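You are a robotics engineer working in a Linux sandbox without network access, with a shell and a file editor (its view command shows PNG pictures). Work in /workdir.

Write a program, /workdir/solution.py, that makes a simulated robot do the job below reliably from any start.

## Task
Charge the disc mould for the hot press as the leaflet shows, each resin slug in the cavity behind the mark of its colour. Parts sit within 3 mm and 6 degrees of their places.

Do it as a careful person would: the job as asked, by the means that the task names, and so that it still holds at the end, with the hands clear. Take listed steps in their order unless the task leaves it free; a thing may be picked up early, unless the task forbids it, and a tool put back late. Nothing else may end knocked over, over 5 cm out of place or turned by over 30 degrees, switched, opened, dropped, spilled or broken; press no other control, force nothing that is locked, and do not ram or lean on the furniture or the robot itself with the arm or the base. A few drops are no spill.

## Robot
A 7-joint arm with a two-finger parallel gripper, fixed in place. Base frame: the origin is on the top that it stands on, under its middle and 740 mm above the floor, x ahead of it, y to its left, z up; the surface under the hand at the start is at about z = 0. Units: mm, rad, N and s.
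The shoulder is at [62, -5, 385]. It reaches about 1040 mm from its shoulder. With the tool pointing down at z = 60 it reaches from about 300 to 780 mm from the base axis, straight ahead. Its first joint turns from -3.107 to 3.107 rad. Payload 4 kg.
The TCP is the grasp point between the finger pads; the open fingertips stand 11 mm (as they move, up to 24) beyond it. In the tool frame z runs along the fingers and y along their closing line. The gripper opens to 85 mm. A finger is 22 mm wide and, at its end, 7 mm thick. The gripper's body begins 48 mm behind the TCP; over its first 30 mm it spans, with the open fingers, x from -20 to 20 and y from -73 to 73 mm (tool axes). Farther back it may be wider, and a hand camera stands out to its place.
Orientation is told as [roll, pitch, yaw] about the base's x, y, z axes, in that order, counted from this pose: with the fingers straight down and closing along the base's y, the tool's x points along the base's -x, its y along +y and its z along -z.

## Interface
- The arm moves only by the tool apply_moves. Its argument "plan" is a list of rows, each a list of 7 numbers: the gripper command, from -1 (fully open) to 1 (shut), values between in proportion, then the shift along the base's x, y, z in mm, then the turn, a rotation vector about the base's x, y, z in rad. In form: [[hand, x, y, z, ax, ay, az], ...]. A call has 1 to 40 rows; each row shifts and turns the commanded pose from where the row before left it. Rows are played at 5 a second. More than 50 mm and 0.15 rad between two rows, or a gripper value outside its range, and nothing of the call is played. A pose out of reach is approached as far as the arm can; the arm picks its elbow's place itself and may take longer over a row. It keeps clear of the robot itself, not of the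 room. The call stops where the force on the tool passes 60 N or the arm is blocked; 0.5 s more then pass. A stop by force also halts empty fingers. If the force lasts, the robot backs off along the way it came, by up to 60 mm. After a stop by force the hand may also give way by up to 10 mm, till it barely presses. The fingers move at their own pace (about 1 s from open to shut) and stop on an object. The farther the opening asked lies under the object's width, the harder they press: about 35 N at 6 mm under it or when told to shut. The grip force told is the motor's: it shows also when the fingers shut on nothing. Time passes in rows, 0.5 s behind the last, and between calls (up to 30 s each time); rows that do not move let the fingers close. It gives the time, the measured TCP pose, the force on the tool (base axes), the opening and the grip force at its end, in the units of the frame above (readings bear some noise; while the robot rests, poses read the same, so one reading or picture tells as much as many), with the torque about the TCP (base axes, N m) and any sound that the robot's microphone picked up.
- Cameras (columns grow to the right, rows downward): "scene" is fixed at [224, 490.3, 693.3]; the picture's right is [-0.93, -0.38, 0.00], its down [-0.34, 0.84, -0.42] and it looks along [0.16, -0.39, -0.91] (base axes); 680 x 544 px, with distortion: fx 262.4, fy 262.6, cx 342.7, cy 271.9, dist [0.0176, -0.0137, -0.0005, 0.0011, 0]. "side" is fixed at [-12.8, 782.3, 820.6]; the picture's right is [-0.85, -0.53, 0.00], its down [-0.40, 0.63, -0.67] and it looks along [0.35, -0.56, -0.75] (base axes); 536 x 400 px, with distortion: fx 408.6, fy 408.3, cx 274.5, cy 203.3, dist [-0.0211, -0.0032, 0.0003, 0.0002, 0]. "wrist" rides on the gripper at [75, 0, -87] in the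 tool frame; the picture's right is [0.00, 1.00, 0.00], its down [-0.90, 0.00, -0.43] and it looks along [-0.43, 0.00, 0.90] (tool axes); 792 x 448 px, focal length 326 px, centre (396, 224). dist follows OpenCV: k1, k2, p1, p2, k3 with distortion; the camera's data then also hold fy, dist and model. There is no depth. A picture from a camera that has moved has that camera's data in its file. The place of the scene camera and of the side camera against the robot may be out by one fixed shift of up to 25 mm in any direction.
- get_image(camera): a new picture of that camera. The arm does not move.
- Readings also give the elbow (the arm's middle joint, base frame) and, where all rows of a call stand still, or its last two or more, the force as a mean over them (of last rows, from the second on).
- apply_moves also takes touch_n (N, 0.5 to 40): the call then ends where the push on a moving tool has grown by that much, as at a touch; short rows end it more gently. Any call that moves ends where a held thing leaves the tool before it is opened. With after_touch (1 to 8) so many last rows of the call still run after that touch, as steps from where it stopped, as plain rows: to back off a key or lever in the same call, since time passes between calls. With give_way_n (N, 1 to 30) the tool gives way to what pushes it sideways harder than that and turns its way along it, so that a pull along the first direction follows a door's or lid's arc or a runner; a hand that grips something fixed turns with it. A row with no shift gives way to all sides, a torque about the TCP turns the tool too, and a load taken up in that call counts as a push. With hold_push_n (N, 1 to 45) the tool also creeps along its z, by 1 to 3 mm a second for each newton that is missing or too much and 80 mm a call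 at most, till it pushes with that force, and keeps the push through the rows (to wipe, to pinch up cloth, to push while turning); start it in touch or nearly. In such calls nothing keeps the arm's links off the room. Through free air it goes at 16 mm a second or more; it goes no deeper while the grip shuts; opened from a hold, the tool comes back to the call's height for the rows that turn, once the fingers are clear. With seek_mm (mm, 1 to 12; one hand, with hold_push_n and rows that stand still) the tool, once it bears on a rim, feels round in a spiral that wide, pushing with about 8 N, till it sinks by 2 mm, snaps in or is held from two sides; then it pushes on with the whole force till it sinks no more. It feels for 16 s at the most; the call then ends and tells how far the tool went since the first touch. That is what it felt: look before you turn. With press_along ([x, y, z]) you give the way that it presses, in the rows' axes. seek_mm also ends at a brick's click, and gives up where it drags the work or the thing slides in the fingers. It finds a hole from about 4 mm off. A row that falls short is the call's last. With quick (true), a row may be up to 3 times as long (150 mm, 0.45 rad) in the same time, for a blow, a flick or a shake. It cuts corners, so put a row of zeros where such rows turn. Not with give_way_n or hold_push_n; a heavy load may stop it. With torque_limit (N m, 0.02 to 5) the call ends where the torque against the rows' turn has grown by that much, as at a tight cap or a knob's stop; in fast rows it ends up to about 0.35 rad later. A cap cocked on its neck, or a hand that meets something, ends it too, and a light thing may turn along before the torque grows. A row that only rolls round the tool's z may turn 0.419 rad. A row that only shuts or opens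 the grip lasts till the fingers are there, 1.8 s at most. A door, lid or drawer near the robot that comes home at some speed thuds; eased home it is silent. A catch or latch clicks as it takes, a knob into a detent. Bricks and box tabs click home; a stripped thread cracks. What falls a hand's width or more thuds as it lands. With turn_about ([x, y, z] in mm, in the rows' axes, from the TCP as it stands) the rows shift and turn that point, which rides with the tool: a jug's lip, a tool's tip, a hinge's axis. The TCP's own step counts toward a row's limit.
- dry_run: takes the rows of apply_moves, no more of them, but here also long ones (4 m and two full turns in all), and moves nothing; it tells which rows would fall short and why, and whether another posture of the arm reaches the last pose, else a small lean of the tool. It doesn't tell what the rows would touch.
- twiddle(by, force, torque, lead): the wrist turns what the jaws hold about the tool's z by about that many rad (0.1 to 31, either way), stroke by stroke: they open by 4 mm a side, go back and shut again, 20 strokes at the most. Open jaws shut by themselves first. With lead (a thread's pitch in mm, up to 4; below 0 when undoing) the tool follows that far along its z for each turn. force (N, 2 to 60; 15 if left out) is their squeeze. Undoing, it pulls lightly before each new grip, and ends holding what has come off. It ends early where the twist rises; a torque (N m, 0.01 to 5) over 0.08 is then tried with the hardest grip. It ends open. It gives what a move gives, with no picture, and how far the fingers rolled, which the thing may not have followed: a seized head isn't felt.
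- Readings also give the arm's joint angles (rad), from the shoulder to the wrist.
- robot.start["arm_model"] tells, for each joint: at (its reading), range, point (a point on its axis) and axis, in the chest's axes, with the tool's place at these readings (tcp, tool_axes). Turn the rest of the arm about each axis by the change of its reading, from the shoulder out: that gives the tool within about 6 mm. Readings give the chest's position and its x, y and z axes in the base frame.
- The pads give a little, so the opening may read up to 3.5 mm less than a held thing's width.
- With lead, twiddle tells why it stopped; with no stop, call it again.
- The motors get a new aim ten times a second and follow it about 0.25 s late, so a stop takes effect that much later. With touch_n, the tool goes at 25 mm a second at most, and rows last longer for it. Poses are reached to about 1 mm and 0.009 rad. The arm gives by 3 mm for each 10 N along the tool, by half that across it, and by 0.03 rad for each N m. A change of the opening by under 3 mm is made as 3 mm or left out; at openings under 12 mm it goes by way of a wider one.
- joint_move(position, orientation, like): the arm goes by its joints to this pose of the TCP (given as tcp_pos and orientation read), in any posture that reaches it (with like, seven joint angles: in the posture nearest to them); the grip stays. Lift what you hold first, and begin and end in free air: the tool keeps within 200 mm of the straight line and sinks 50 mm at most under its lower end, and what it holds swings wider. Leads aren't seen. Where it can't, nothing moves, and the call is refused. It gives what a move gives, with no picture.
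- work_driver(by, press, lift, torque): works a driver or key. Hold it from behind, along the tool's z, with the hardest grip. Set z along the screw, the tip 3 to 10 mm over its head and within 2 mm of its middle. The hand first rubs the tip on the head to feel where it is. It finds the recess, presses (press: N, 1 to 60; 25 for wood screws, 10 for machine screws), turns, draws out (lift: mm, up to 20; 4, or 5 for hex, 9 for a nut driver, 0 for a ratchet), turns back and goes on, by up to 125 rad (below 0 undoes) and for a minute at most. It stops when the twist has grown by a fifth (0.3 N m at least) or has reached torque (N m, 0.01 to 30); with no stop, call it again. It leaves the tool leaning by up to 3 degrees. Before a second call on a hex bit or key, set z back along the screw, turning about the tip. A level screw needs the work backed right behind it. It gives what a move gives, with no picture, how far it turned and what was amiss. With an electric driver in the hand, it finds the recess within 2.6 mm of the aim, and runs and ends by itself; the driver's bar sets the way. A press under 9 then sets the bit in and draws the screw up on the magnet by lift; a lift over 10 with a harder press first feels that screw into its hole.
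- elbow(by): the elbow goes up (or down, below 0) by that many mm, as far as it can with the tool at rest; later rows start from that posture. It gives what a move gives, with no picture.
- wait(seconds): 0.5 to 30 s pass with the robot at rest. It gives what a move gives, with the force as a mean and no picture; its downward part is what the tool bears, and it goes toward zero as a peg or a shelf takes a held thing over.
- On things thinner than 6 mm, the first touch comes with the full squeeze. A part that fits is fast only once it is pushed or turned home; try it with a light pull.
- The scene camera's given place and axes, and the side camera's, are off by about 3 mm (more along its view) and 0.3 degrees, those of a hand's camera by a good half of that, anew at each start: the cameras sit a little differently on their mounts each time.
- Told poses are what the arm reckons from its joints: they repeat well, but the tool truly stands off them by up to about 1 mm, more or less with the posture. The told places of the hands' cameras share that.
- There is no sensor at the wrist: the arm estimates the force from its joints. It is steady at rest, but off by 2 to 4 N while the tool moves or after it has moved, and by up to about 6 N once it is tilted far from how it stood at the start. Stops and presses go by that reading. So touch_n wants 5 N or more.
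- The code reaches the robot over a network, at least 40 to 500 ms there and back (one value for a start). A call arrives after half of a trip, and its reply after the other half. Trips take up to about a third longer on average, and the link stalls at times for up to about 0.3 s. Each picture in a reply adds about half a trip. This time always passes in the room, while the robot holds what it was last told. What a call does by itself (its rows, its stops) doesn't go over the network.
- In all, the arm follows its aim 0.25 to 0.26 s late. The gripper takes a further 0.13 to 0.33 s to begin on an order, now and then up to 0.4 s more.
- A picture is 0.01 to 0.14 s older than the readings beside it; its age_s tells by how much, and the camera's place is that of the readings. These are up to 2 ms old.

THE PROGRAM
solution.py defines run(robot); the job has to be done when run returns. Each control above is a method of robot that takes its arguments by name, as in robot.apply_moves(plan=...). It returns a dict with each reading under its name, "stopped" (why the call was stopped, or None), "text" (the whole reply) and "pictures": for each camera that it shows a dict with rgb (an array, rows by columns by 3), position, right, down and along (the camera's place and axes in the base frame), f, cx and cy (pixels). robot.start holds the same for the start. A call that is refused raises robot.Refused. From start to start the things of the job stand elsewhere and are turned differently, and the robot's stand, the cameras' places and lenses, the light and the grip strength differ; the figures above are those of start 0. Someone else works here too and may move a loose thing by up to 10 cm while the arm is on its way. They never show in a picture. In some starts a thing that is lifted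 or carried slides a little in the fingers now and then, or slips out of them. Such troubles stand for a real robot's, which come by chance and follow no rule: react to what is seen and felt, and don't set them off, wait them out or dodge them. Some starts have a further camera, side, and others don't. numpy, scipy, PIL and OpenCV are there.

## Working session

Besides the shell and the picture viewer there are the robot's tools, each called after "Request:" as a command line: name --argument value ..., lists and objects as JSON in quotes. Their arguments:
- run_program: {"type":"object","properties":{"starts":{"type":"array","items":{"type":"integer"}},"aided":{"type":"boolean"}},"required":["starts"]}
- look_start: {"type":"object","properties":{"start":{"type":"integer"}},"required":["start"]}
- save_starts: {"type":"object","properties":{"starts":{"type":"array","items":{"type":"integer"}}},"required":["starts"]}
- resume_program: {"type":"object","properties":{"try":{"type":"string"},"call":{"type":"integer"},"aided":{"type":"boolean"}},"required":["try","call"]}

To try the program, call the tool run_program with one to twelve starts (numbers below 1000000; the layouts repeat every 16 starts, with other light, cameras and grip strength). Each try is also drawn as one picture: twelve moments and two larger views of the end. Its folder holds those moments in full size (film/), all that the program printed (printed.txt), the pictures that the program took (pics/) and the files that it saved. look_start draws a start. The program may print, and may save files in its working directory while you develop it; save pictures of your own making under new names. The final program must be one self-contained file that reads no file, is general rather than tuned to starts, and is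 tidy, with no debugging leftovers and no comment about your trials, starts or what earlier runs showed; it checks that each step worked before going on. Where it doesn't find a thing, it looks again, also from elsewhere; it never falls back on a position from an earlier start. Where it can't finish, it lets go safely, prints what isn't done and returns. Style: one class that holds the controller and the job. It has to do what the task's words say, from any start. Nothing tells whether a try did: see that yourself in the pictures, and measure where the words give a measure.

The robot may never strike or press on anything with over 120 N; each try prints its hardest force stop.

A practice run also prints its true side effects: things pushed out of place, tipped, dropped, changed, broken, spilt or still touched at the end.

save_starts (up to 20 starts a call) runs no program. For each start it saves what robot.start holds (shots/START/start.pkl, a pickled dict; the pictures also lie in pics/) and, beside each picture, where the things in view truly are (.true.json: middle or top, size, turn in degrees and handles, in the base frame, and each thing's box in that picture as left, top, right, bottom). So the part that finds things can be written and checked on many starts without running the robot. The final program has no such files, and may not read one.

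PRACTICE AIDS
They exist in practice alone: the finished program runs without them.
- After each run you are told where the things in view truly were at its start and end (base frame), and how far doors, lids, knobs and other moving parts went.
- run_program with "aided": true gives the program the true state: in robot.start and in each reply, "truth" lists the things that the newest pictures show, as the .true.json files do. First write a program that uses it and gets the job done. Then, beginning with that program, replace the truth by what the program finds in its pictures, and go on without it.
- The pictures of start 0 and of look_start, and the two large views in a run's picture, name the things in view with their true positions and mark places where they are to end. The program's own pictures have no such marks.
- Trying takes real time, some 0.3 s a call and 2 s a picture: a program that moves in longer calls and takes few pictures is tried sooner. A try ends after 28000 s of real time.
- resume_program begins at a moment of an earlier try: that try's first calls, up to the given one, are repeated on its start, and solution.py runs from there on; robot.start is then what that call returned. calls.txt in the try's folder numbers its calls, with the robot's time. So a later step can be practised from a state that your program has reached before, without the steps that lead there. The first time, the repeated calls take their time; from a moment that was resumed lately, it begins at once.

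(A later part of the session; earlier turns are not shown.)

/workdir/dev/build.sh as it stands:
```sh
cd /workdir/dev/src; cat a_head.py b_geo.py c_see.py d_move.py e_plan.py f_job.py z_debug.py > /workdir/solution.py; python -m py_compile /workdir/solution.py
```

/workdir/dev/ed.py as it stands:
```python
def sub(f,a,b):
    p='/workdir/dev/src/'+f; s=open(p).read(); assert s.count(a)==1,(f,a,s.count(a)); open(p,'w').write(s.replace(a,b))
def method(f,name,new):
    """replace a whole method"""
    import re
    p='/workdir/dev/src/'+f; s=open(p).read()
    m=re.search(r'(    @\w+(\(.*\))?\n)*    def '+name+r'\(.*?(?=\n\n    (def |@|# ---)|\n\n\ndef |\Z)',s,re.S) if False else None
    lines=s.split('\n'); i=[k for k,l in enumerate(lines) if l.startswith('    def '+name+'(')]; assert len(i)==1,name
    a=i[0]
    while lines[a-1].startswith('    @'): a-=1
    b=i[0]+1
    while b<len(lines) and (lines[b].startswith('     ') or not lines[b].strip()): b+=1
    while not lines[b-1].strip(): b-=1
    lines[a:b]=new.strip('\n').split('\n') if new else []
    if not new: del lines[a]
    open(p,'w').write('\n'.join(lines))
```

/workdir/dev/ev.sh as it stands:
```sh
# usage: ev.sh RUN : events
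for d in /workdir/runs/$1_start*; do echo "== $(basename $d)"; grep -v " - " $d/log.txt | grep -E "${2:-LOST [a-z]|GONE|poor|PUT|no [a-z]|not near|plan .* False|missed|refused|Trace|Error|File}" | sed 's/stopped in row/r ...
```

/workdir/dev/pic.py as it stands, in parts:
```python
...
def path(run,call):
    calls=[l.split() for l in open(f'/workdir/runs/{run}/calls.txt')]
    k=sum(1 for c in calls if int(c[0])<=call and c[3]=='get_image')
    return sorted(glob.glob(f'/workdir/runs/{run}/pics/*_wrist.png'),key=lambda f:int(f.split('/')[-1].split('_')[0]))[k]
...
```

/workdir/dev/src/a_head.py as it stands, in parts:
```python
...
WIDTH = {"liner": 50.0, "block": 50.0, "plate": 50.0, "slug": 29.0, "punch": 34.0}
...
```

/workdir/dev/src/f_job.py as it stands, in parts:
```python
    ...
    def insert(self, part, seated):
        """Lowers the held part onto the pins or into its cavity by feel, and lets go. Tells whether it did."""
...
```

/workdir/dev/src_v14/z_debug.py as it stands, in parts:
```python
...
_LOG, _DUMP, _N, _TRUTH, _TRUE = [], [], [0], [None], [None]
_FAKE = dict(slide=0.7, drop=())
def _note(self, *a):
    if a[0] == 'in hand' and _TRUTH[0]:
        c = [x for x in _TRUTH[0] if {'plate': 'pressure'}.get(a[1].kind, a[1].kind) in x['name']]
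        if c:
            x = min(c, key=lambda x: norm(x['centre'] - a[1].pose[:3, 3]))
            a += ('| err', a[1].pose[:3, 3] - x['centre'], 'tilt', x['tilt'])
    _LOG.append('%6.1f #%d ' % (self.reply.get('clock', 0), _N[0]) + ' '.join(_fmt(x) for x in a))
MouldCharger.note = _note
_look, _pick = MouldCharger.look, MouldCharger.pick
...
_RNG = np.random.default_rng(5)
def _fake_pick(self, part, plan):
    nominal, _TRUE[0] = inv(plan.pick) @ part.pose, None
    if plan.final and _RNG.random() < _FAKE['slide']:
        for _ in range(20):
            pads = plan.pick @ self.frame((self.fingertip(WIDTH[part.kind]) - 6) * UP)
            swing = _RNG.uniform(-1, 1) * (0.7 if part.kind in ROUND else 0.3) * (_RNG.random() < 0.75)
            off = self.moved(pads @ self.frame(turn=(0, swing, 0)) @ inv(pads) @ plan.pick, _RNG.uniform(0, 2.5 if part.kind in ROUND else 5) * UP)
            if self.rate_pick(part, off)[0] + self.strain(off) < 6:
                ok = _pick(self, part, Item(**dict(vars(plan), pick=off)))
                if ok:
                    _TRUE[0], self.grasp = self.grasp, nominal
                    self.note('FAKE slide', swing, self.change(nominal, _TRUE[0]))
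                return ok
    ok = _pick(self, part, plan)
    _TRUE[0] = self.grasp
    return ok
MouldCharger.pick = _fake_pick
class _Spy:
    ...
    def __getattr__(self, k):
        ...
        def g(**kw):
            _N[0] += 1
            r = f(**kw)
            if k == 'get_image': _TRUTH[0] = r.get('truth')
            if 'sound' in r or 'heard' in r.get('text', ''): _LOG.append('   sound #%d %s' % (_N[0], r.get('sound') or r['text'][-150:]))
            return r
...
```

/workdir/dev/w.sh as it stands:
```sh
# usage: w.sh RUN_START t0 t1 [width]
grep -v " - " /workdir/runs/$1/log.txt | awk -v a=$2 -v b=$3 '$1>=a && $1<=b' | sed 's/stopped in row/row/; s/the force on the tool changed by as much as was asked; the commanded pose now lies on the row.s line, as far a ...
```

```bash
cd /workdir; grep -E " LOST [a-z]" runs/*/log.txt | grep -v searched | cut -c1-120 | head -40; ls runs/014_start33; sed -n 1,12p runs/014_start33/calls.txt
```

```text
runs/010_start32/log.txt:  90.2 #46 LOST liner@[219.2 -97.1 76.9] y104.5 t0.5 38.4
runs/010_start32/log.txt: 178.8 #120 LOST liner@[218.5 -98.2 39.3] y104.9 t25.4 25.3
runs/010_start32/log.txt: 235.4 #147 LOST liner@[276.1 -140.1 109.0] y122.6 t6.6 23.7
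runs/010_start33/log.txt: 514.3 #411 LOST punch3@[94.5 441.3 100.6] y89.3 t82.5 0.000
runs/010_start34/log.txt: 117.9 #69 LOST liner@[339.6 152.0 100.7] y-104.3 t14.6 29.1
runs/010_start34/log.txt: 151.0 #94 LOST liner@[359.5 194.7 19.8] y70.4 t0.6 0.000
runs/010_start34/log.txt: 190.3 #121 LOST liner@[331.7 198.8 152.9] y89.0 t0.4 25.2
runs/010_start34/log.txt: 699.1 #537 LOST punch3@[477.6 442.5 112.9] y-162.2 t10.8 0.000
runs/012_start34/log.txt: 145.7 #82 LOST block@[295.2 -83.6 106.1] y96.0 t0.7 34.3
runs/012_start34/log.txt: 632.5 #483 LOST plate@[399.2 206.6 119.9] y-90.3 t0.2 41.1
runs/014_start33/log.txt: 513.3 #349 LOST slug3@[258.5 513.9 101.7] y0.1 t0.2 0.000
runs/014_start36/log.txt: 536.3 #298 LOST punch1@[382.2 397.6 85.7] y-0.2 t0.1 0.000
runs/014_start36/log.txt: 752.5 #420 LOST punch2@[496.0 498.9 244.8] y-0.3 t9.2 0.000
calls.txt
dump.pkl
film
film.png
log.txt
pics
printed.txt
solution.py
1 0.8 s apply_moves
2 7.8 s joint_move
3 8.8 s wait
4 8.9 s get_image
5 9.9 s apply_moves
6 10.9 s wait
7 11.0 s get_image
8 13.8 s apply_moves
9 14.8 s wait
10 14.9 s get_image
11 19.1 s apply_moves
12 20.1 s wait
```

```bash
cd /workdir; cat > /tmp/e2.py <<'EOF'
import sys; sys.path.insert(0,'/workdir/dev')
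from ed import *
sub('z_debug.py',"_FAKE = dict(slide=0.7, drop=())","_FAKE = dict(slide=0.0, drop=0.4, rows=(4, 26), most=6)\n_DROP = [None, 0, 0]")
sub('z_debug.py',"""    ok = _pick(self, part, plan)
    _TRUE[0] = self.grasp
""","""    _DROP[0] = None
    if _DROP[2] < _FAKE['most'] and _RNG.random() < _FAKE['drop']:
        _DROP[:2] = int(_RNG.integers(*_FAKE['rows'])), WIDTH[part.kind]
    ok = _pick(self, part, plan)
    _TRUE[0] = self.grasp
""")
sub('z_debug.py',"""            r = f(**kw)
""","""            if k == 'apply_moves' and _DROP[0] is not None and kw['plan'][0][0] > 0.99 and any(kw['plan'][0][1:]):
                if 'touch_n' in kw: _DROP[0] = None
                elif len(kw['plan']) < _DROP[0]: _DROP[0] -= len(kw['plan'])
                else:
                    f(plan=kw['plan'][:_DROP[0]])
                    f(plan=[[1 - (_DROP[1] + 8) / 42.5, 0, 0, 0, 0, 0, 0]] * 2)
                    r = f(plan=[[1, 0, 0, 0, 0, 0, 0]] * 2)
                    _N[0] += 2; _DROP[0] = None; _DROP[2] += 1
                    _LOG.append('%6.1f #%d FAKE drop' % (r['clock'], _N[0]))
                    return dict(r, stopped='fake drop')
            r = f(**kw)
""")
sub('z_debug.py',"""    _LOG.append('%6.1f #%d ' % (self.reply""","""    if a[0] in ('located', 'not near', 'GONE') and _TRUTH[0]:
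        c = [x for x in _TRUTH[0] if {'plate': 'pressure'}.get(a[1].kind, a[1].kind) in x['name']]
        if c and a[1].pose is not None:
            x = min(c, key=lambda x: norm(x['centre'] - a[1].pose[:3, 3]))
            a += ('| err', a[1].pose[:3, 3] - x['centre'], 'tilt', x['tilt'])
    _LOG.append('%6.1f #%d ' % (self.reply""")
EOF
python /tmp/e2.py; sh dev/build.sh
```

```text
(no output)
```

Request:
run_program --starts '[52,55,59,61]' --aided true

```text
start 52: the program ran to its end; ended at 1254 s after 828 calls; force stops 0; side effects: none; picture: runs/015_start52/film.png
truly, at the start (base frame, mm): mould bolster middle [330.0, 150.0, 46.0], turned -90.0 degrees; brass liner plate middle [215.0, -122.0, 21.0], turned -93.0 degrees; cavity block middle [302.0, -126.0, 33.0], turned -93.0 degrees; pressure plate middle [389.0, -130.0, 25.0], turned -93.0 degrees; yellow resin slug middle [309.0, 397.0, 16.0], turned -90.0 degrees; mould punch middle [311.0, 573.0, 19.0], turned -155.0 degrees; black resin slug middle [316.0, 514.0, 16.0], turned 25.0 degrees; mould punch middle [381.0, 463.0, 23.0], turned -90.0 degrees; green resin slug middle [309.0, 331.0, 16.0], turned -90.0 degrees; mould punch middle [381.0, 397.0, 23.0], turned -90.0 degrees; blue resin slug middle [309.0, 463.0, 16.0], turned -90.0 degrees; mould punch middle [550.0, 570.0, 15.0], turned -73.0 degrees; charge board middle [345.0, 430.0, 4.0], turned -90.0 degrees; disc mould leaflet middle [542.0, 111.0, 133.0], turned -89.0 degrees
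truly, at the end (base frame, mm): mould bolster middle [330.0, 150.0, 46.0], turned -90.0 degrees; brass liner plate middle [330.0, 150.0, 20.0], turned 90.0 degrees; cavity block middle [330.0, 149.0, 34.0], turned 90.0 degrees; pressure plate middle [330.0, 150.0, 72.0], turned 90.0 degrees; yellow resin slug middle [330.0, 210.0, 29.0], turned -115.0 degrees; mould punch middle [330.0, 89.0, 52.0], turned 38.0 degrees; black resin slug middle [330.0, 170.0, 29.0], turned -24.0 degrees; mould punch middle [330.0, 170.0, 52.0], turned -66.0 degrees; green resin slug middle [330.0, 130.0, 29.0], turned 144.0 degrees; mould punch middle [330.0, 210.0, 52.0], turned -69.0 degrees; blue resin slug middle [330.0, 90.0, 29.0], turned -63.0 degrees; mould punch middle [330.0, 130.0, 52.0], turned -37.0 degrees; disc mould leaflet middle [542.0, 111.0, 133.0], turned -89.0 degrees; plate board middle [302.0, -127.0, 10.0], turned -93.0 degrees; charge board middle [345.0, 429.0, 4.0], turned -90.0 degrees
The mould is charged.
clock 1253.6 calls 828 cpu 116

start 55: the program ran to its end; ended at 966 s after 652 calls; force stops 0; side effects: none; picture: runs/015_start55/film.png
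truly, at the start (base frame, mm): mould bolster middle [280.0, 200.0, 46.0], turned -90.0 degrees; brass liner plate middle [188.0, -113.0, 21.0], turned -98.0 degrees; cavity block middle [275.0, -126.0, 33.0], turned -98.0 degrees; pressure plate middle [361.0, -138.0, 25.0], turned -98.0 degrees; yellow resin slug middle [259.0, 447.0, 16.0], turned -90.0 degrees; mould punch middle [361.0, 599.0, 23.0], turned -114.0 degrees; black resin slug middle [259.0, 579.0, 16.0], turned -90.0 degrees; mould punch middle [331.0, 513.0, 23.0], turned -90.0 degrees; green resin slug middle [259.0, 381.0, 16.0], turned -90.0 degrees; mould punch middle [331.0, 447.0, 23.0], turned -90.0 degrees; blue resin slug middle [259.0, 513.0, 16.0], turned -90.0 degrees; mould punch middle [289.0, 690.0, 15.0], turned 147.0 degrees; disc mould leaflet middle [496.0, 243.0, 133.0], turned -93.0 degrees
truly, at the end (base frame, mm): mould bolster middle [280.0, 200.0, 46.0], turned -90.0 degrees; brass liner plate middle [280.0, 200.0, 20.0], turned 90.0 degrees; cavity block middle [280.0, 200.0, 34.0], turned 90.0 degrees; pressure plate middle [280.0, 201.0, 72.0], turned 90.0 degrees; yellow resin slug middle [280.0, 260.0, 29.0], turned -5.0 degrees; mould punch middle [279.0, 181.0, 52.0], turned -131.0 degrees; black resin slug middle [280.0, 220.0, 29.0], turned -124.0 degrees; mould punch middle [280.0, 220.0, 52.0], turned -179.0 degrees; green resin slug middle [280.0, 180.0, 29.0], turned -35.0 degrees; mould punch middle [280.0, 260.0, 52.0], turned -66.0 degrees; blue resin slug middle [279.0, 140.0, 29.0], turned 103.0 degrees; mould punch middle [280.0, 140.0, 52.0], turned 7.0 degrees; disc mould leaflet middle [496.0, 243.0, 133.0], turned -93.0 degrees; plate board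 middle [274.0, -126.0, 10.0], turned -98.0 degrees; charge board middle [295.0, 480.0, 4.0], turned -90.0 degrees
The mould is charged.
clock 965.5 calls 652 cpu 71

start 59: the program ran to its end; ended at 258 s after 170 calls; force stops 0; side effects: none; picture: runs/015_start59/film.png
truly, at the start (base frame, mm): mould bolster middle [330.0, 50.0, 46.0], turned -90.0 degrees; brass liner plate middle [232.0, -227.0, 21.0], turned -80.0 degrees; cavity block middle [318.0, -212.0, 33.0], turned -80.0 degrees; pressure plate middle [404.0, -197.0, 25.0], turned -80.0 degrees; yellow resin slug middle [309.0, 297.0, 16.0], turned -90.0 degrees; mould punch middle [406.0, 446.0, 23.0], turned 144.0 degrees; black resin slug middle [307.0, 456.0, 16.0], turned 129.0 degrees; mould punch middle [381.0, 363.0, 23.0], turned -90.0 degrees; green resin slug middle [309.0, 231.0, 16.0], turned -90.0 degrees; mould punch middle [381.0, 297.0, 23.0], turned -90.0 degrees; blue resin slug middle [317.0, 385.0, 16.0], turned -160.0 degrees; mould punch middle [208.0, 399.0, 15.0], turned -142.0 degrees; disc mould leaflet middle [582.0, -4.0, 133.0], turned -91.0 degrees; charge board middle [345.0, 330.0, 4.0], turned -90.0 degrees
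truly, at the end (base frame, mm): mould bolster middle [330.0, 50.0, 46.0], turned -90.0 degrees; brass liner plate middle [269.0, -193.0, 34.0], turned -72.0 degrees; cavity block middle [325.0, -210.0, 33.0], turned -79.0 degrees; pressure plate middle [404.0, -197.0, 25.0], turned -80.0 degrees; yellow resin slug middle [309.0, 297.0, 16.0], turned -90.0 degrees; mould punch middle [406.0, 446.0, 23.0], turned 144.0 degrees; black resin slug middle [307.0, 456.0, 16.0], turned 129.0 degrees; mould punch middle [381.0, 363.0, 23.0], turned -90.0 degrees; green resin slug middle [309.0, 231.0, 16.0], turned -90.0 degrees; mould punch middle [381.0, 297.0, 23.0], turned -90.0 degrees; blue resin slug middle [317.0, 385.0, 16.0], turned -160.0 degrees; mould punch middle [208.0, 399.0, 15.0], turned -142.0 degrees; plate board middle [318.0, -212.0, 10.0], turned -80.0 degrees; disc mould leaflet middle [582.0, -4.0, 133.0], turned -91.0 degrees
Stopped: a brass liner could not be put in its place. Not in place: brass liner, cavity block, slug, slug, slug, slug, punch, punch, punch, punch, pressure plate
clock 257.5 calls 170 cpu 77

start 61: the program ran to its end; ended at 842 s after 590 calls; force stops 0; side effects: none; picture: runs/015_start61/film.png
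truly, at the start (base frame, mm): mould bolster middle [330.0, 200.0, 46.0], turned -90.0 degrees; brass liner plate middle [241.0, -90.0, 21.0], turned -89.0 degrees; cavity block middle [328.0, -88.0, 33.0], turned -89.0 degrees; pressure plate middle [415.0, -86.0, 25.0], turned -89.0 degrees; yellow resin slug middle [309.0, 447.0, 16.0], turned -90.0 degrees; mould punch middle [406.0, 626.0, 19.0], turned 10.0 degrees; black resin slug middle [309.0, 579.0, 16.0], turned -90.0 degrees; mould punch middle [381.0, 513.0, 23.0], turned -90.0 degrees; green resin slug middle [309.0, 381.0, 16.0], turned -90.0 degrees; mould punch middle [381.0, 447.0, 23.0], turned -90.0 degrees; blue resin slug middle [309.0, 513.0, 16.0], turned -90.0 degrees; mould punch middle [202.0, 494.0, 15.0], turned 170.0 degrees; charge board middle [345.0, 480.0, 4.0], turned -90.0 degrees; disc mould leaflet middle [573.0, 211.0, 133.0], turned -91.0 degrees
truly, at the end (base frame, mm): mould bolster middle [330.0, 200.0, 46.0], turned -90.0 degrees; brass liner plate middle [329.0, 200.0, 20.0], turned 90.0 degrees; cavity block middle [330.0, 200.0, 34.0], turned 90.0 degrees; pressure plate middle [329.0, 200.0, 72.0], turned 90.0 degrees; yellow resin slug middle [329.0, 261.0, 29.0], turned -70.0 degrees; mould punch middle [330.0, 181.0, 52.0], turned 85.0 degrees; black resin slug middle [329.0, 220.0, 29.0], turned -123.0 degrees; mould punch middle [330.0, 220.0, 52.0], turned -77.0 degrees; green resin slug middle [330.0, 181.0, 29.0], turned -139.0 degrees; mould punch middle [330.0, 260.0, 52.0], turned -65.0 degrees; blue resin slug middle [329.0, 140.0, 29.0], turned -135.0 degrees; mould punch middle [330.0, 140.0, 52.0], turned 168.0 degrees; disc mould leaflet middle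 [573.0, 211.0, 133.0], turned -91.0 degrees; plate board middle [328.0, -88.0, 10.0], turned -89.0 degrees; charge board middle [345.0, 480.0, 4.0], turned -90.0 degrees
The mould is charged.
clock 842.2 calls 590 cpu 68
```

```bash
cd /workdir; sh dev/ev.sh 015 "FAKE|LOST [a-z].*@|GONE|PUT|no [a-z]|not near|plan .* False|missed|refused|Trace|Error|File|located.*t[1-9][0-9]" 125 24 | grep -v searched; sh dev/w.sh 015_start59 85 300 170 | grep -v "searched \["
```

```text
== 015_start52
 162.1 #91 FAKE drop
 162.1 #91 LOST block@[302.6 -126.9 135.8] y87.4 t0.1 0.000
 201.4 #114 FAKE drop
 201.4 #114 LOST block@[330.2 -31.4 136.5] y141.6 t2.2 0.000
 210.9 #122 located block@[315.3 -28.0 34.9] y136.1 t11.9 | err [0.28 -0.042 0.92] tilt 12
 294.8 #172 FAKE drop
 294.8 #172 LOST slug0@[247.4 235.1 112.0] y29.4 t0.2 0.000
 303.3 #180 located slug0@[237.9 290.2 14.4] y-160.8 t89.4 | err [-0.10 0.20 -0.60] tilt 90
 309.3 #186 located slug0@[237.9 290.3 14.5] y-161.3 t90.8 | err [-0.12 0.29 -0.55] tilt 90
 309.3 #187 plan slug False 6.17 T[-17.7 0.000 10.4] tilt -70 [1.28 259.8 32.3 -0.26 -0.21 -0.91] [1.44 645.5 28.3 -0.12 0.87
 330.3 #201 no route
 412.2 #261 FAKE drop
 412.2 #261 LOST slug1@[317.9 494.3 101.1] y-1.5 t0.3 0.000
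 487.5 #319 FAKE drop
 487.5 #319 LOST slug2@[409.6 130.4 113.7] y-23.5 t0.4 0.000
 522.6 #348 FAKE drop
 522.6 #348 LOST slug2@[329.8 130.1 63.3] y-28.9 t0.1 0.000
 532.8 #356 not near slug LOST
 598.5 #398 LOST slug2@[331.5 131.0 55.0] y-0.0 t0.0 0.000
 607.5 #406 not near slug LOST
 672.8 #448 LOST slug2@[331.6 130.9 55.0] y0.0 t0.0 0.000
== 015_start55
 105.0 #52 no route
 129.9 #61 missed [0.022 0.38 0.24 -0.040 0.039 0.004] [0.78 0.95 -0.28 1.95 0.62 0.67 0.026]
 173.2 #91 FAKE drop
 173.2 #91 LOST block@[302.3 -66.7 134.6] y114.8 t1.4 0.000
 277.1 #153 FAKE drop
 277.1 #153 LOST slug0@[207.0 262.5 101.3] y21.0 t1.9 0.000
 305.7 #176 FAKE drop
 305.7 #176 LOST slug0@[185.7 259.6 114.6] y24.8 t0.2 0.000
 430.2 #272 FAKE drop
 430.2 #272 LOST slug2@[360.2 179.2 114.7] y-25.2 t0.3 0.000
 459.4 #295 no room
 459.4 #295 PUT BACK slug2@[360.0 178.2 113.6] y-140.5 t6.4
 536.6 #349 GONE slug3@[258.7 512.7 16.0] y-0.0 t0.0 [[-0.49] 57] | err [-25.3 -74.3 -0.003] tilt 0
 568.1 #371 FAKE drop
 568.1 #371 LOST slug3@[390.9 321.7 108.5] y10.7 t0.1 0.000
 705.9 #473 FAKE drop
 705.9 #473 LOST punch1@[219.3 284.2 130.4] y13.3 t0.4 0.000
 714.4 #481 located punch1@[197.0 292.4 16.3] y-174.8 t83.7 | err [-0.019 -0.61 0.32] tilt 83
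 714.4 #482 plan punch False 5.65 T[11.7 0.000 19.9] tilt 50 [1.76 278.0 30.2 -0.59 0.051 1.48] [1.39 284.2 34.9 -0.071 -0.87
== 015_start59
 104.2 #55 FAKE drop
 104.2 #55 LOST liner@[274.4 -198.8 110.5] y128.7 t0.6 0.000
 112.5 #67 plan liner False 33.9 T[84.2 0.000 14.3] tilt -16 [-0.94 263.5 39.0 0.20 0.23 -0.23] [-0.96 265.8 35.3 0.062 0.27 
 134.6 #78 located liner@[257.0 -199.3 34.8] y112.6 t22.5 | err [0.96 -0.26 0.84] tilt 21
 147.0 #89 LOST liner@[257.2 -199.6 34.4] y112.6 t21.2 0.000
 156.9 #97 GONE block@[318.5 -211.4 33.9] y100.2 t0.5 [[50.6] 430] | err [-6.48 -1.36 0.89] tilt 0
 156.9 #99 no plan liner@[271.6 -193.3 26.3] y108.1 t6.4
 175.3 #107 no plan liner@[271.4 -193.4 24.9] y108.1 t4.4
 183.9 #115 no plan liner@[271.3 -193.3 22.7] y108.1 t3.5
 192.5 #123 no plan liner@[271.4 -193.7 21.1] y108.1 t8.5
 201.5 #131 no plan liner@[271.2 -193.5 20.0] y108.1 t9.3
 210.8 #137 located liner@[271.2 -193.6 19.9] y108.1 t11.7 | err [2.19 -0.60 -14.1] tilt 25
 210.8 #140 plan liner False 23.6 T[-85.1 0.000 21.4] tilt 8 [-0.43 278.5 35.9 -0.071 0.20 2.30] [-0.95 305.3 42.4 -0.041 -0.
 233.9 #153 no plan liner@[270.9 -192.0 21.7] y108.1 t5.4
 243.0 #161 no plan liner@[271.2 -193.6 19.9] y108.1 t9.8
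 251.9 #167 located liner@[271.3 -193.5 20.2] y108.1 t12.4 | err [2.29 -0.53 -13.8] tilt 25
 251.9 #169 no plan liner@[271.3 -193.5 20.2] y108.1 t12.4
== 015_start61
 167.7 #91 FAKE drop
 167.7 #91 LOST block@[343.0 2.45 136.6] y142.5 t0.5 0.000
 197.2 #111 located block@[336.7 19.2 34.2] y149.4 t11.5 | err [-0.31 -0.82 1.19] tilt 11
 260.3 #154 GONE slug0@[308.0 444.8 16.0] y-0.0 t0.0 [[-1.44] 57] | err [-0.99 63.8 -0.002] tilt 0
 381.2 #246 FAKE drop
 381.2 #246 LOST slug2@[297.9 291.9 128.5] y-13.9 t0.2 0.000
 461.5 #310 FAKE drop
 461.5 #310 LOST slug3@[409.2 308.4 109.4] y14.9 t0.1 0.000
 612.1 #426 located punch2@[405.5 624.5 15.6] y89.6 t20.5 | err [-0.53 -1.52 -3.43] tilt 19
 633.0 #441 FAKE drop
 633.0 #441 LOST punch2@[467.8 439.8 113.0] y97.2 t10.6 0.000
 642.2 #449 located punch2@[357.6 359.9 15.7] y89.1 t15.6 | err [2.60 -0.12 -8.28] tilt 83
 649.0 #455 located punch2@[354.0 359.0 24.2] y-139.1 t84.3 | err [-0.98 -0.97 0.18] tilt 83
 649.0 #456 plan punch False 3.82 T[-14.4 0.000 15.2] tilt -70 [0.93 375.8 40.0 -0.056 -0.24 -0.22] [1.43 653.5 45.6 -0.64 0.
  89.0 #45 approach liner@[233.0 -227.5 21.4] y99.8 t1.1 0.97
  91.9 #48 approach liner@[233.1 -227.6 21.3] y99.8 t0.4 0.97
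  97.2 #51 gripped 50.0 32.5 [0.33 0.035 -0.41 0.000 0.003 -0.007] [2.40 -1.20 0.000]
 104.2 #55 FAKE drop
 104.2 #55 stopped fake drop [284.0 -210.4 122.1] [-0.50 -2.20 0.40]
 104.2 #55 LOST liner@[274.4 -198.8 110.5] y128.7 t0.6 0.000
 112.5 #63 searched liner@[257.7 -198.4 25.9] y112.1 t8.0
 112.5 #63 located liner@[257.7 -198.4 25.9] y112.1 t8.0 | err [1.74 0.61 -8.08] tilt 21
 112.5 #64 plan liner True 11.2 T[-3.82 0.000 14.3] tilt -16 [-0.79 279.2 35.3 0.11 0.26 -0.40] [0.48 304.4 34.3 -0.25 0.13 1.10]
 112.5 #65 plan liner True 7.72 T[-16.7 0.000 13.4] tilt -8 [-1.00 323.3 34.4 0.025 0.14 -0.18] [0.39 292.2 33.4 -0.13 0.053 1.19]
 112.5 #66 plan liner True 16.2 T[-15.0 0.000 20.1] tilt -0 [-1.19 273.1 21.1 -0.000 0.000 0.005] [0.24 278.4 40.1 -0.000 -0.000 1.33]
 112.5 #67 plan liner False 33.9 T[84.2 0.000 14.3] tilt -16 [-0.94 263.5 39.0 0.20 0.23 -0.23] [-0.96 265.8 35.3 0.062 0.27 -0.22]
 126.5 #71 approach liner@[257.6 -199.5 33.9] y112.6 t21.4 0.95
 134.6 #78 located liner@[257.0 -199.3 34.8] y112.6 t22.5 | err [0.96 -0.26 0.84] tilt 21
 134.6 #79 plan liner True 18.2 T[-17.9 0.000 21.4] tilt -8 [-1.24 294.3 56.2 0.38 0.083 0.10] [0.39 292.6 41.4 -0.13 0.053 1.18]
 139.1 #83 approach liner@[257.1 -199.7 34.6] y112.6 t21.0 0.95
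 141.8 #86 approach liner@[257.2 -199.6 34.4] y112.6 t21.2 0.95
 147.0 #89 gripped 0.000 26.7 [0.19 0.53 1.15 -0.003 0.001 -0.000] [0.30 0.10 1.40]
 147.0 #89 LOST liner@[257.2 -199.6 34.4] y112.6 t21.2 0.000
 156.9 #97 GONE block@[318.5 -211.4 33.9] y100.2 t0.5 [[50.6] 430] | err [-6.48 -1.36 0.89] tilt 0
 156.9 #97 searched liner@[271.6 -193.3 26.3] y108.1 t6.4
 156.9 #97 searched block@[326.4 -209.9 32.8] y100.7 t1.4
 156.9 #97 located liner@[271.6 -193.3 26.3] y108.1 t6.4 | err [2.62 -0.30 -7.68] tilt 25
 156.9 #98 plan liner True 7.73 T[-16.7 0.000 13.4] tilt -8 [-0.97 322.4 34.4 0.039 0.13 -0.29] [0.39 292.2 33.4 -0.13 0.053 1.19]
 156.9 #99 plan liner True 16.8 T[-15.0 0.000 20.1] tilt -0 [-1.14 266.3 29.1 -0.000 0.000 -0.12] [0.24 278.4 40.1 -0.000 -0.000 1.33]
 156.9 #99 no plan liner@[271.6 -193.3 26.3] y108.1 t6.4
 175.3 #105 located liner@[271.4 -193.4 24.9] y108.1 t4.4 | err [2.35 -0.40 -9.06] tilt 25
 175.3 #106 plan liner True 7.73 T[-16.7 0.000 13.4] tilt -8 [-0.97 322.3 34.4 0.039 0.13 -0.29] [0.39 292.2 33.4 -0.13 0.053 1.19]
 175.3 #107 plan liner True 16.8 T[-15.0 0.000 20.1] tilt -0 [-1.14 266.2 29.1 -0.000 0.000 -0.12] [0.24 278.4 40.1 -0.000 -0.000 1.33]
 175.3 #107 no plan liner@[271.4 -193.4 24.9] y108.1 t4.4
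 183.9 #113 located liner@[271.3 -193.3 22.7] y108.1 t3.5 | err [2.29 -0.31 -11.3] tilt 25
 183.9 #114 plan liner True 7.73 T[-16.7 0.000 13.4] tilt -8 [-0.97 322.2 34.4 0.039 0.13 -0.29] [0.39 292.2 33.4 -0.13 0.053 1.19]
 183.9 #115 plan liner True 16.8 T[-15.0 0.000 20.1] tilt -0 [-1.14 266.1 29.1 -0.000 0.000 -0.12] [0.24 278.4 40.1 -0.000 -0.000 1.33]
 183.9 #115 no plan liner@[271.3 -193.3 22.7] y108.1 t3.5
 192.5 #121 located liner@[271.4 -193.7 21.1] y108.1 t8.5 | err [2.38 -0.69 -12.9] tilt 25
 192.5 #122 plan liner True 7.73 T[-16.7 0.000 13.4] tilt -8 [-0.97 322.5 34.4 0.039 0.13 -0.29] [0.39 292.2 33.4 -0.13 0.053 1.19]
 192.5 #123 plan liner True 16.8 T[-15.0 0.000 20.1] tilt -0 [-1.14 266.4 29.1 -0.000 0.000 -0.12] [0.24 278.4 40.1 -0.000 -0.000 1.33]
 192.5 #123 no plan liner@[271.4 -193.7 21.1] y108.1 t8.5
 201.5 #129 located liner@[271.2 -193.5 20.0] y108.1 t9.3 | err [2.17 -0.55 -14.0] tilt 25
 201.5 #130 plan liner True 7.73 T[-16.7 0.000 13.4] tilt -8 [-0.97 322.3 34.4 0.039 0.13 -0.29] [0.39 292.2 33.4 -0.13 0.053 1.19]
 201.5 #131 plan liner True 16.8 T[-15.0 0.000 20.1] tilt -0 [-1.14 266.2 29.1 -0.000 0.000 -0.12] [0.24 278.4 40.1 -0.000 -0.000 1.33]
 201.5 #131 no plan liner@[271.2 -193.5 20.0] y108.1 t9.3
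 210.8 #137 located liner@[271.2 -193.6 19.9] y108.1 t11.7 | err [2.19 -0.60 -14.1] tilt 25
 210.8 #138 plan liner True 7.73 T[-16.7 0.000 13.4] tilt -8 [-0.97 322.4 34.4 0.039 0.13 -0.29] [0.39 292.2 33.4 -0.13 0.053 1.19]
 210.8 #139 plan liner True 16.8 T[-15.0 0.000 20.1] tilt -0 [-1.14 266.3 29.1 -0.000 0.000 -0.12] [0.24 278.4 40.1 -0.000 -0.000 1.33]
 210.8 #140 plan liner False 23.6 T[-85.1 0.000 21.4] tilt 8 [-0.43 278.5 35.9 -0.071 0.20 2.30] [-0.95 305.3 42.4 -0.041 -0.13 -0.30]
 222.5 #144 approach liner@[279.2 -217.2 21.6] y107.4 t10.7 0.48
 233.9 #151 located liner@[270.9 -192.0 21.7] y108.1 t5.4 | err [1.86 1.02 -12.3] tilt 25
 233.9 #152 plan liner True 7.73 T[-16.7 0.000 13.4] tilt -8 [-0.97 320.9 34.4 0.039 0.13 -0.29] [0.39 292.2 33.4 -0.13 0.053 1.19]
 233.9 #153 plan liner True 17.0 T[-15.0 0.000 20.1] tilt -0 [-1.14 264.7 29.1 -0.000 0.000 -0.12] [0.24 278.4 40.1 -0.000 -0.000 1.33]
 233.9 #153 no plan liner@[270.9 -192.0 21.7] y108.1 t5.4
 243.0 #159 located liner@[271.2 -193.6 19.9] y108.1 t9.8 | err [2.18 -0.65 -14.1] tilt 25
 243.0 #160 plan liner True 7.73 T[-16.7 0.000 13.4] tilt -8 [-0.97 322.4 34.4 0.039 0.13 -0.28] [0.39 292.2 33.4 -0.13 0.053 1.19]
 243.0 #161 plan liner True 16.8 T[-15.0 0.000 20.1] tilt -0 [-1.14 266.3 29.1 -0.000 0.000 -0.12] [0.24 278.4 40.1 -0.000 -0.000 1.33]
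 243.0 #161 no plan liner@[271.2 -193.6 19.9] y108.1 t9.8
 251.9 #167 located liner@[271.3 -193.5 20.2] y108.1 t12.4 | err [2.29 -0.53 -13.8] tilt 25
 251.9 #168 plan liner True 7.73 T[-16.7 0.000 13.4] tilt -8 [-0.97 322.4 34.4 0.039 0.13 -0.29] [0.39 292.2 33.4 -0.13 0.053 1.19]
 251.9 #169 plan liner True 16.8 T[-15.0 0.000 20.1] tilt -0 [-1.14 266.3 29.1 -0.000 0.000 -0.12] [0.24 278.4 40.1 -0.000 -0.000 1.33]
 251.9 #169 no plan liner@[271.3 -193.5 20.2] y108.1 t12.4
```

View /workdir/runs/015_start59/film.png

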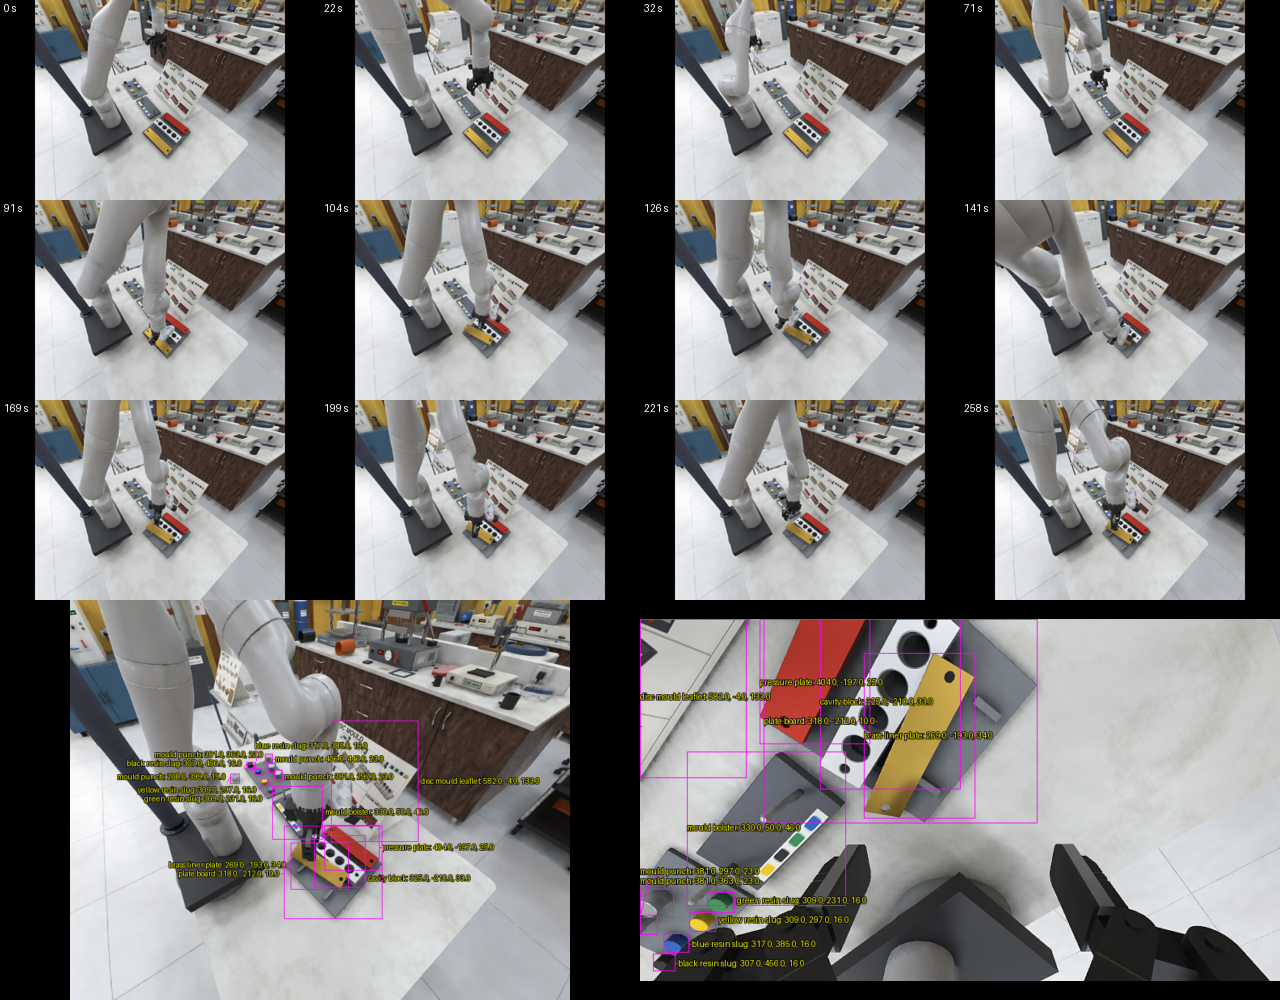

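```bash
cd /workdir; sh dev/w.sh 015_start52 305 345 150 | grep -v "searched \["; echo; sh dev/w.sh 015_start52 520 760 150 | grep -v "searched \["; echo; sh dev/w.sh 015_start55 90 135 150 | grep -v "searched \["; sh dev/w.sh 015_start55 438 470 150 | grep -v "searched \["
```

```text
 309.3 #186 located slug0@[237.9 290.3 14.5] y-161.3 t90.8 | err [-0.12 0.29 -0.55] tilt 90
 309.3 #187 plan slug False 6.17 T[-17.7 0.000 10.4] tilt -70 [1.28 259.8 32.3 -0.26 -0.21 -0.91] [1.44 645.5 28.3 -0.12 0.87 0.13]
 315.6 #191 approach slug0@[237.8 290.3 14.4] y-162.0 t90.6 0.75
 318.5 #194 approach slug0@[238.0 290.0 14.2] y-163.1 t90.4 0.77
 323.6 #197 gripped 28.8 37.7 [0.092 -0.40 -0.040 -0.002 -0.000 -0.003] [0.000 -3.60 0.80]
 330.3 #201 in hand slug0@[144.9 389.3 97.0] y-90.3 t159.5 [-0.13 0.15 0.000 -0.000 -0.000 0.000] [20.4 18.3 3.69] 0.89 | err [-0.092 0.28 -0.008] til
 330.3 #201 no route
 336.6 #202 stopped row 24: TOUCH [145.2 402.9 28.2] [-1.70 -2.80 2.70]
 336.6 #202 set down slug0@[144.8 389.9 12.4] y-90.3 t159.6 [-11.2 -3.26 20.7 -1.07 -2.75 -1.00]

 522.6 #348 FAKE drop
 522.6 #348 stopped fake drop [327.0 131.2 86.8] [1.10 -1.80 1.70]
 522.6 #348 LOST slug2@[329.8 130.1 63.3] y-28.9 t0.1 0.000
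 532.8 #356 located slug LOST
 532.8 #356 not near slug LOST
 585.2 #387 located slug2@[331.8 130.5 55.0] y-0.0 t0.0 | err [1.80 1.46 26.0] tilt 180
 585.2 #388 plan slug True 3.76 T[-2.74 0.000 23.5] tilt -8 [0.44 347.3 78.5 0.006 0.14 -0.041] [0.44 345.5 52.5 0.004 0.14 -0.030]
 591.0 #392 approach slug2@[331.7 131.2 55.0] y-0.0 t0.0 0.52
 593.7 #395 approach slug2@[331.5 131.0 55.0] y-0.0 t0.0 0.44
 598.5 #398 gripped 0.000 28.4 [-0.14 0.086 0.007 -0.004 0.004 -0.005] [-0.80 -2.10 1.20]
 598.5 #398 LOST slug2@[331.5 131.0 55.0] y-0.0 t0.0 0.000
 607.5 #406 located slug LOST
 607.5 #406 not near slug LOST
 659.4 #437 located slug2@[331.9 130.4 55.0] y0.0 t0.0 | err [1.89 1.44 26.0] tilt 180
 659.4 #438 plan slug True 3.80 T[0.000 0.000 22.3] tilt -0 [0.45 301.6 77.3 0.000 -0.000 0.12] [0.45 299.7 51.3 -0.000 0.000 -0.035]
 665.2 #442 approach slug2@[331.7 130.8 55.0] y0.0 t0.0 0.62
 667.8 #445 approach slug2@[331.6 130.9 55.0] y0.0 t0.0 0.55
 672.8 #448 gripped 0.000 30.5 [0.073 -0.26 0.007 -0.003 0.006 0.005] [-0.40 -0.50 0.90]
 672.8 #448 LOST slug2@[331.6 130.9 55.0] y0.0 t0.0 0.000
 681.9 #456 located slug LOST
 681.9 #456 not near slug LOST
 738.9 #487 mould [-0.018 0.17 0.000 0.000 0.000 0.001] [[471.3] 523] block@[330.0 150.1 34.0] y-90.0 t0.0
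 738.9 #487 seated? slug2@[330.0 130.1 29.0] y-90.0 t0.0 [0.31 0.54 0.40]
 747.3 #493 located slug3@[308.6 463.1 16.0] y-0.0 t0.0 | err [-0.44 0.072 -0.004] tilt 0
 747.3 #494 plan slug True 2.72 T[0.000 0.000 22.3] tilt -0 [1.08 525.5 38.3 -0.000 0.000 0.024] [0.32 284.8 51.3 -0.000 0.000 1.18]
 752.6 #498 approach slug3@[308.8 462.9 16.0] y-0.1 t0.0 0.94
 755.3 #501 approach slug3@[308.8 462.8 16.0] y-0.1 t0.0 0.94

  94.3 #45 approach liner@[187.5 -112.6 21.1] y81.5 t1.2 0.96
  97.1 #48 approach liner@[187.4 -112.4 21.0] y81.5 t0.3 0.96
 102.4 #51 gripped 49.9 26.7 [0.64 -0.10 -0.22 0.001 -0.001 0.002] [2.20 -1.20 0.80]
 105.0 #52 no route
 119.9 #56 in hand liner@[350.4 191.3 129.0] y-89.8 t0.3 [0.028 -0.84 0.35 -0.000 0.001 -0.002] [53.7 52.5 42.1] 0.96 | err [-0.58 -0.68 0.021] tilt 1
 119.9 #56 mould [0.057 -0.37 -0.000 -0.000 -0.000 -0.002] [[139.9] 162] bolster@[280.1 199.1 19.0] y-90.1 t0.0
 119.9 #56 align [-70.0 7.85 -27.4 -0.002 0.004 -0.005] [0.30 0.90 0.000]
 123.3 #59 in hand liner@[279.8 198.9 102.5] y-90.4 t0.2 [0.26 -0.039 -0.076 -0.004 0.002 0.001] [55.3 54.3 43.0] 0.95 | err [-0.18 -1.11 -0.53] tilt 
 123.3 #59 align [0.078 0.22 -0.66 0.002 0.002 0.005] [1.40 0.000 -2.30]
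 129.9 #61 missed [0.022 0.38 0.24 -0.040 0.039 0.004] [0.78 0.95 -0.28 1.95 0.62 0.67 0.026]
 129.9 #61 lowered 9.22 [0.022 0.38 9.46 -0.040 0.039 0.004] [-1.50 1.80 1.20] [0.050 -0.24 0.40]
 438.9 #280 located slug2@[349.5 202.1 9.42] y-175.3 t4.6 | err [0.46 -0.90 1.42] tilt 180
 438.9 #281 plan slug True 5.22 T[0.000 0.000 22.3] tilt -0 [0.69 353.7 31.6 -0.081 0.005 -0.59] [0.68 283.5 51.3 -0.000 -0.000 0.041]
 445.2 #285 approach slug2@[348.0 201.5 5.42] y179.6 t3.8 0.92
 448.0 #288 approach slug2@[348.1 201.6 6.33] y-176.2 t3.8 0.90
 452.9 #291 gripped 29.2 26.5 [0.076 0.43 -0.34 0.005 0.004 -0.004] [-0.10 -1.40 2.40]
 459.4 #295 in hand slug2@[360.0 178.2 113.6] y-140.5 t6.4 [-0.17 -0.34 -0.000 -0.000 -0.000 -0.000] [20.3 19.3 14.4] 0.84 | err [-1.00 -1.85 -1.37] t
 459.4 #295 mould [-0.032 -0.17 0.000 -0.000 0.000 -0.001] [[174.1] 195] block@[279.7 199.2 34.0] y-90.4 t0.0
 459.4 #295 no room
 459.4 #295 PUT BACK slug2@[360.0 178.2 113.6] y-140.5 t6.4
 468.7 #297 stopped row 26: TOUCH [347.0 203.5 28.3] [-0.60 0.50 1.50]
 468.7 #297 set down slug2@[347.9 201.9 6.41] y-176.1 t4.0 [-0.024 0.43 -0.24 0.002 -0.003 -0.001]
```

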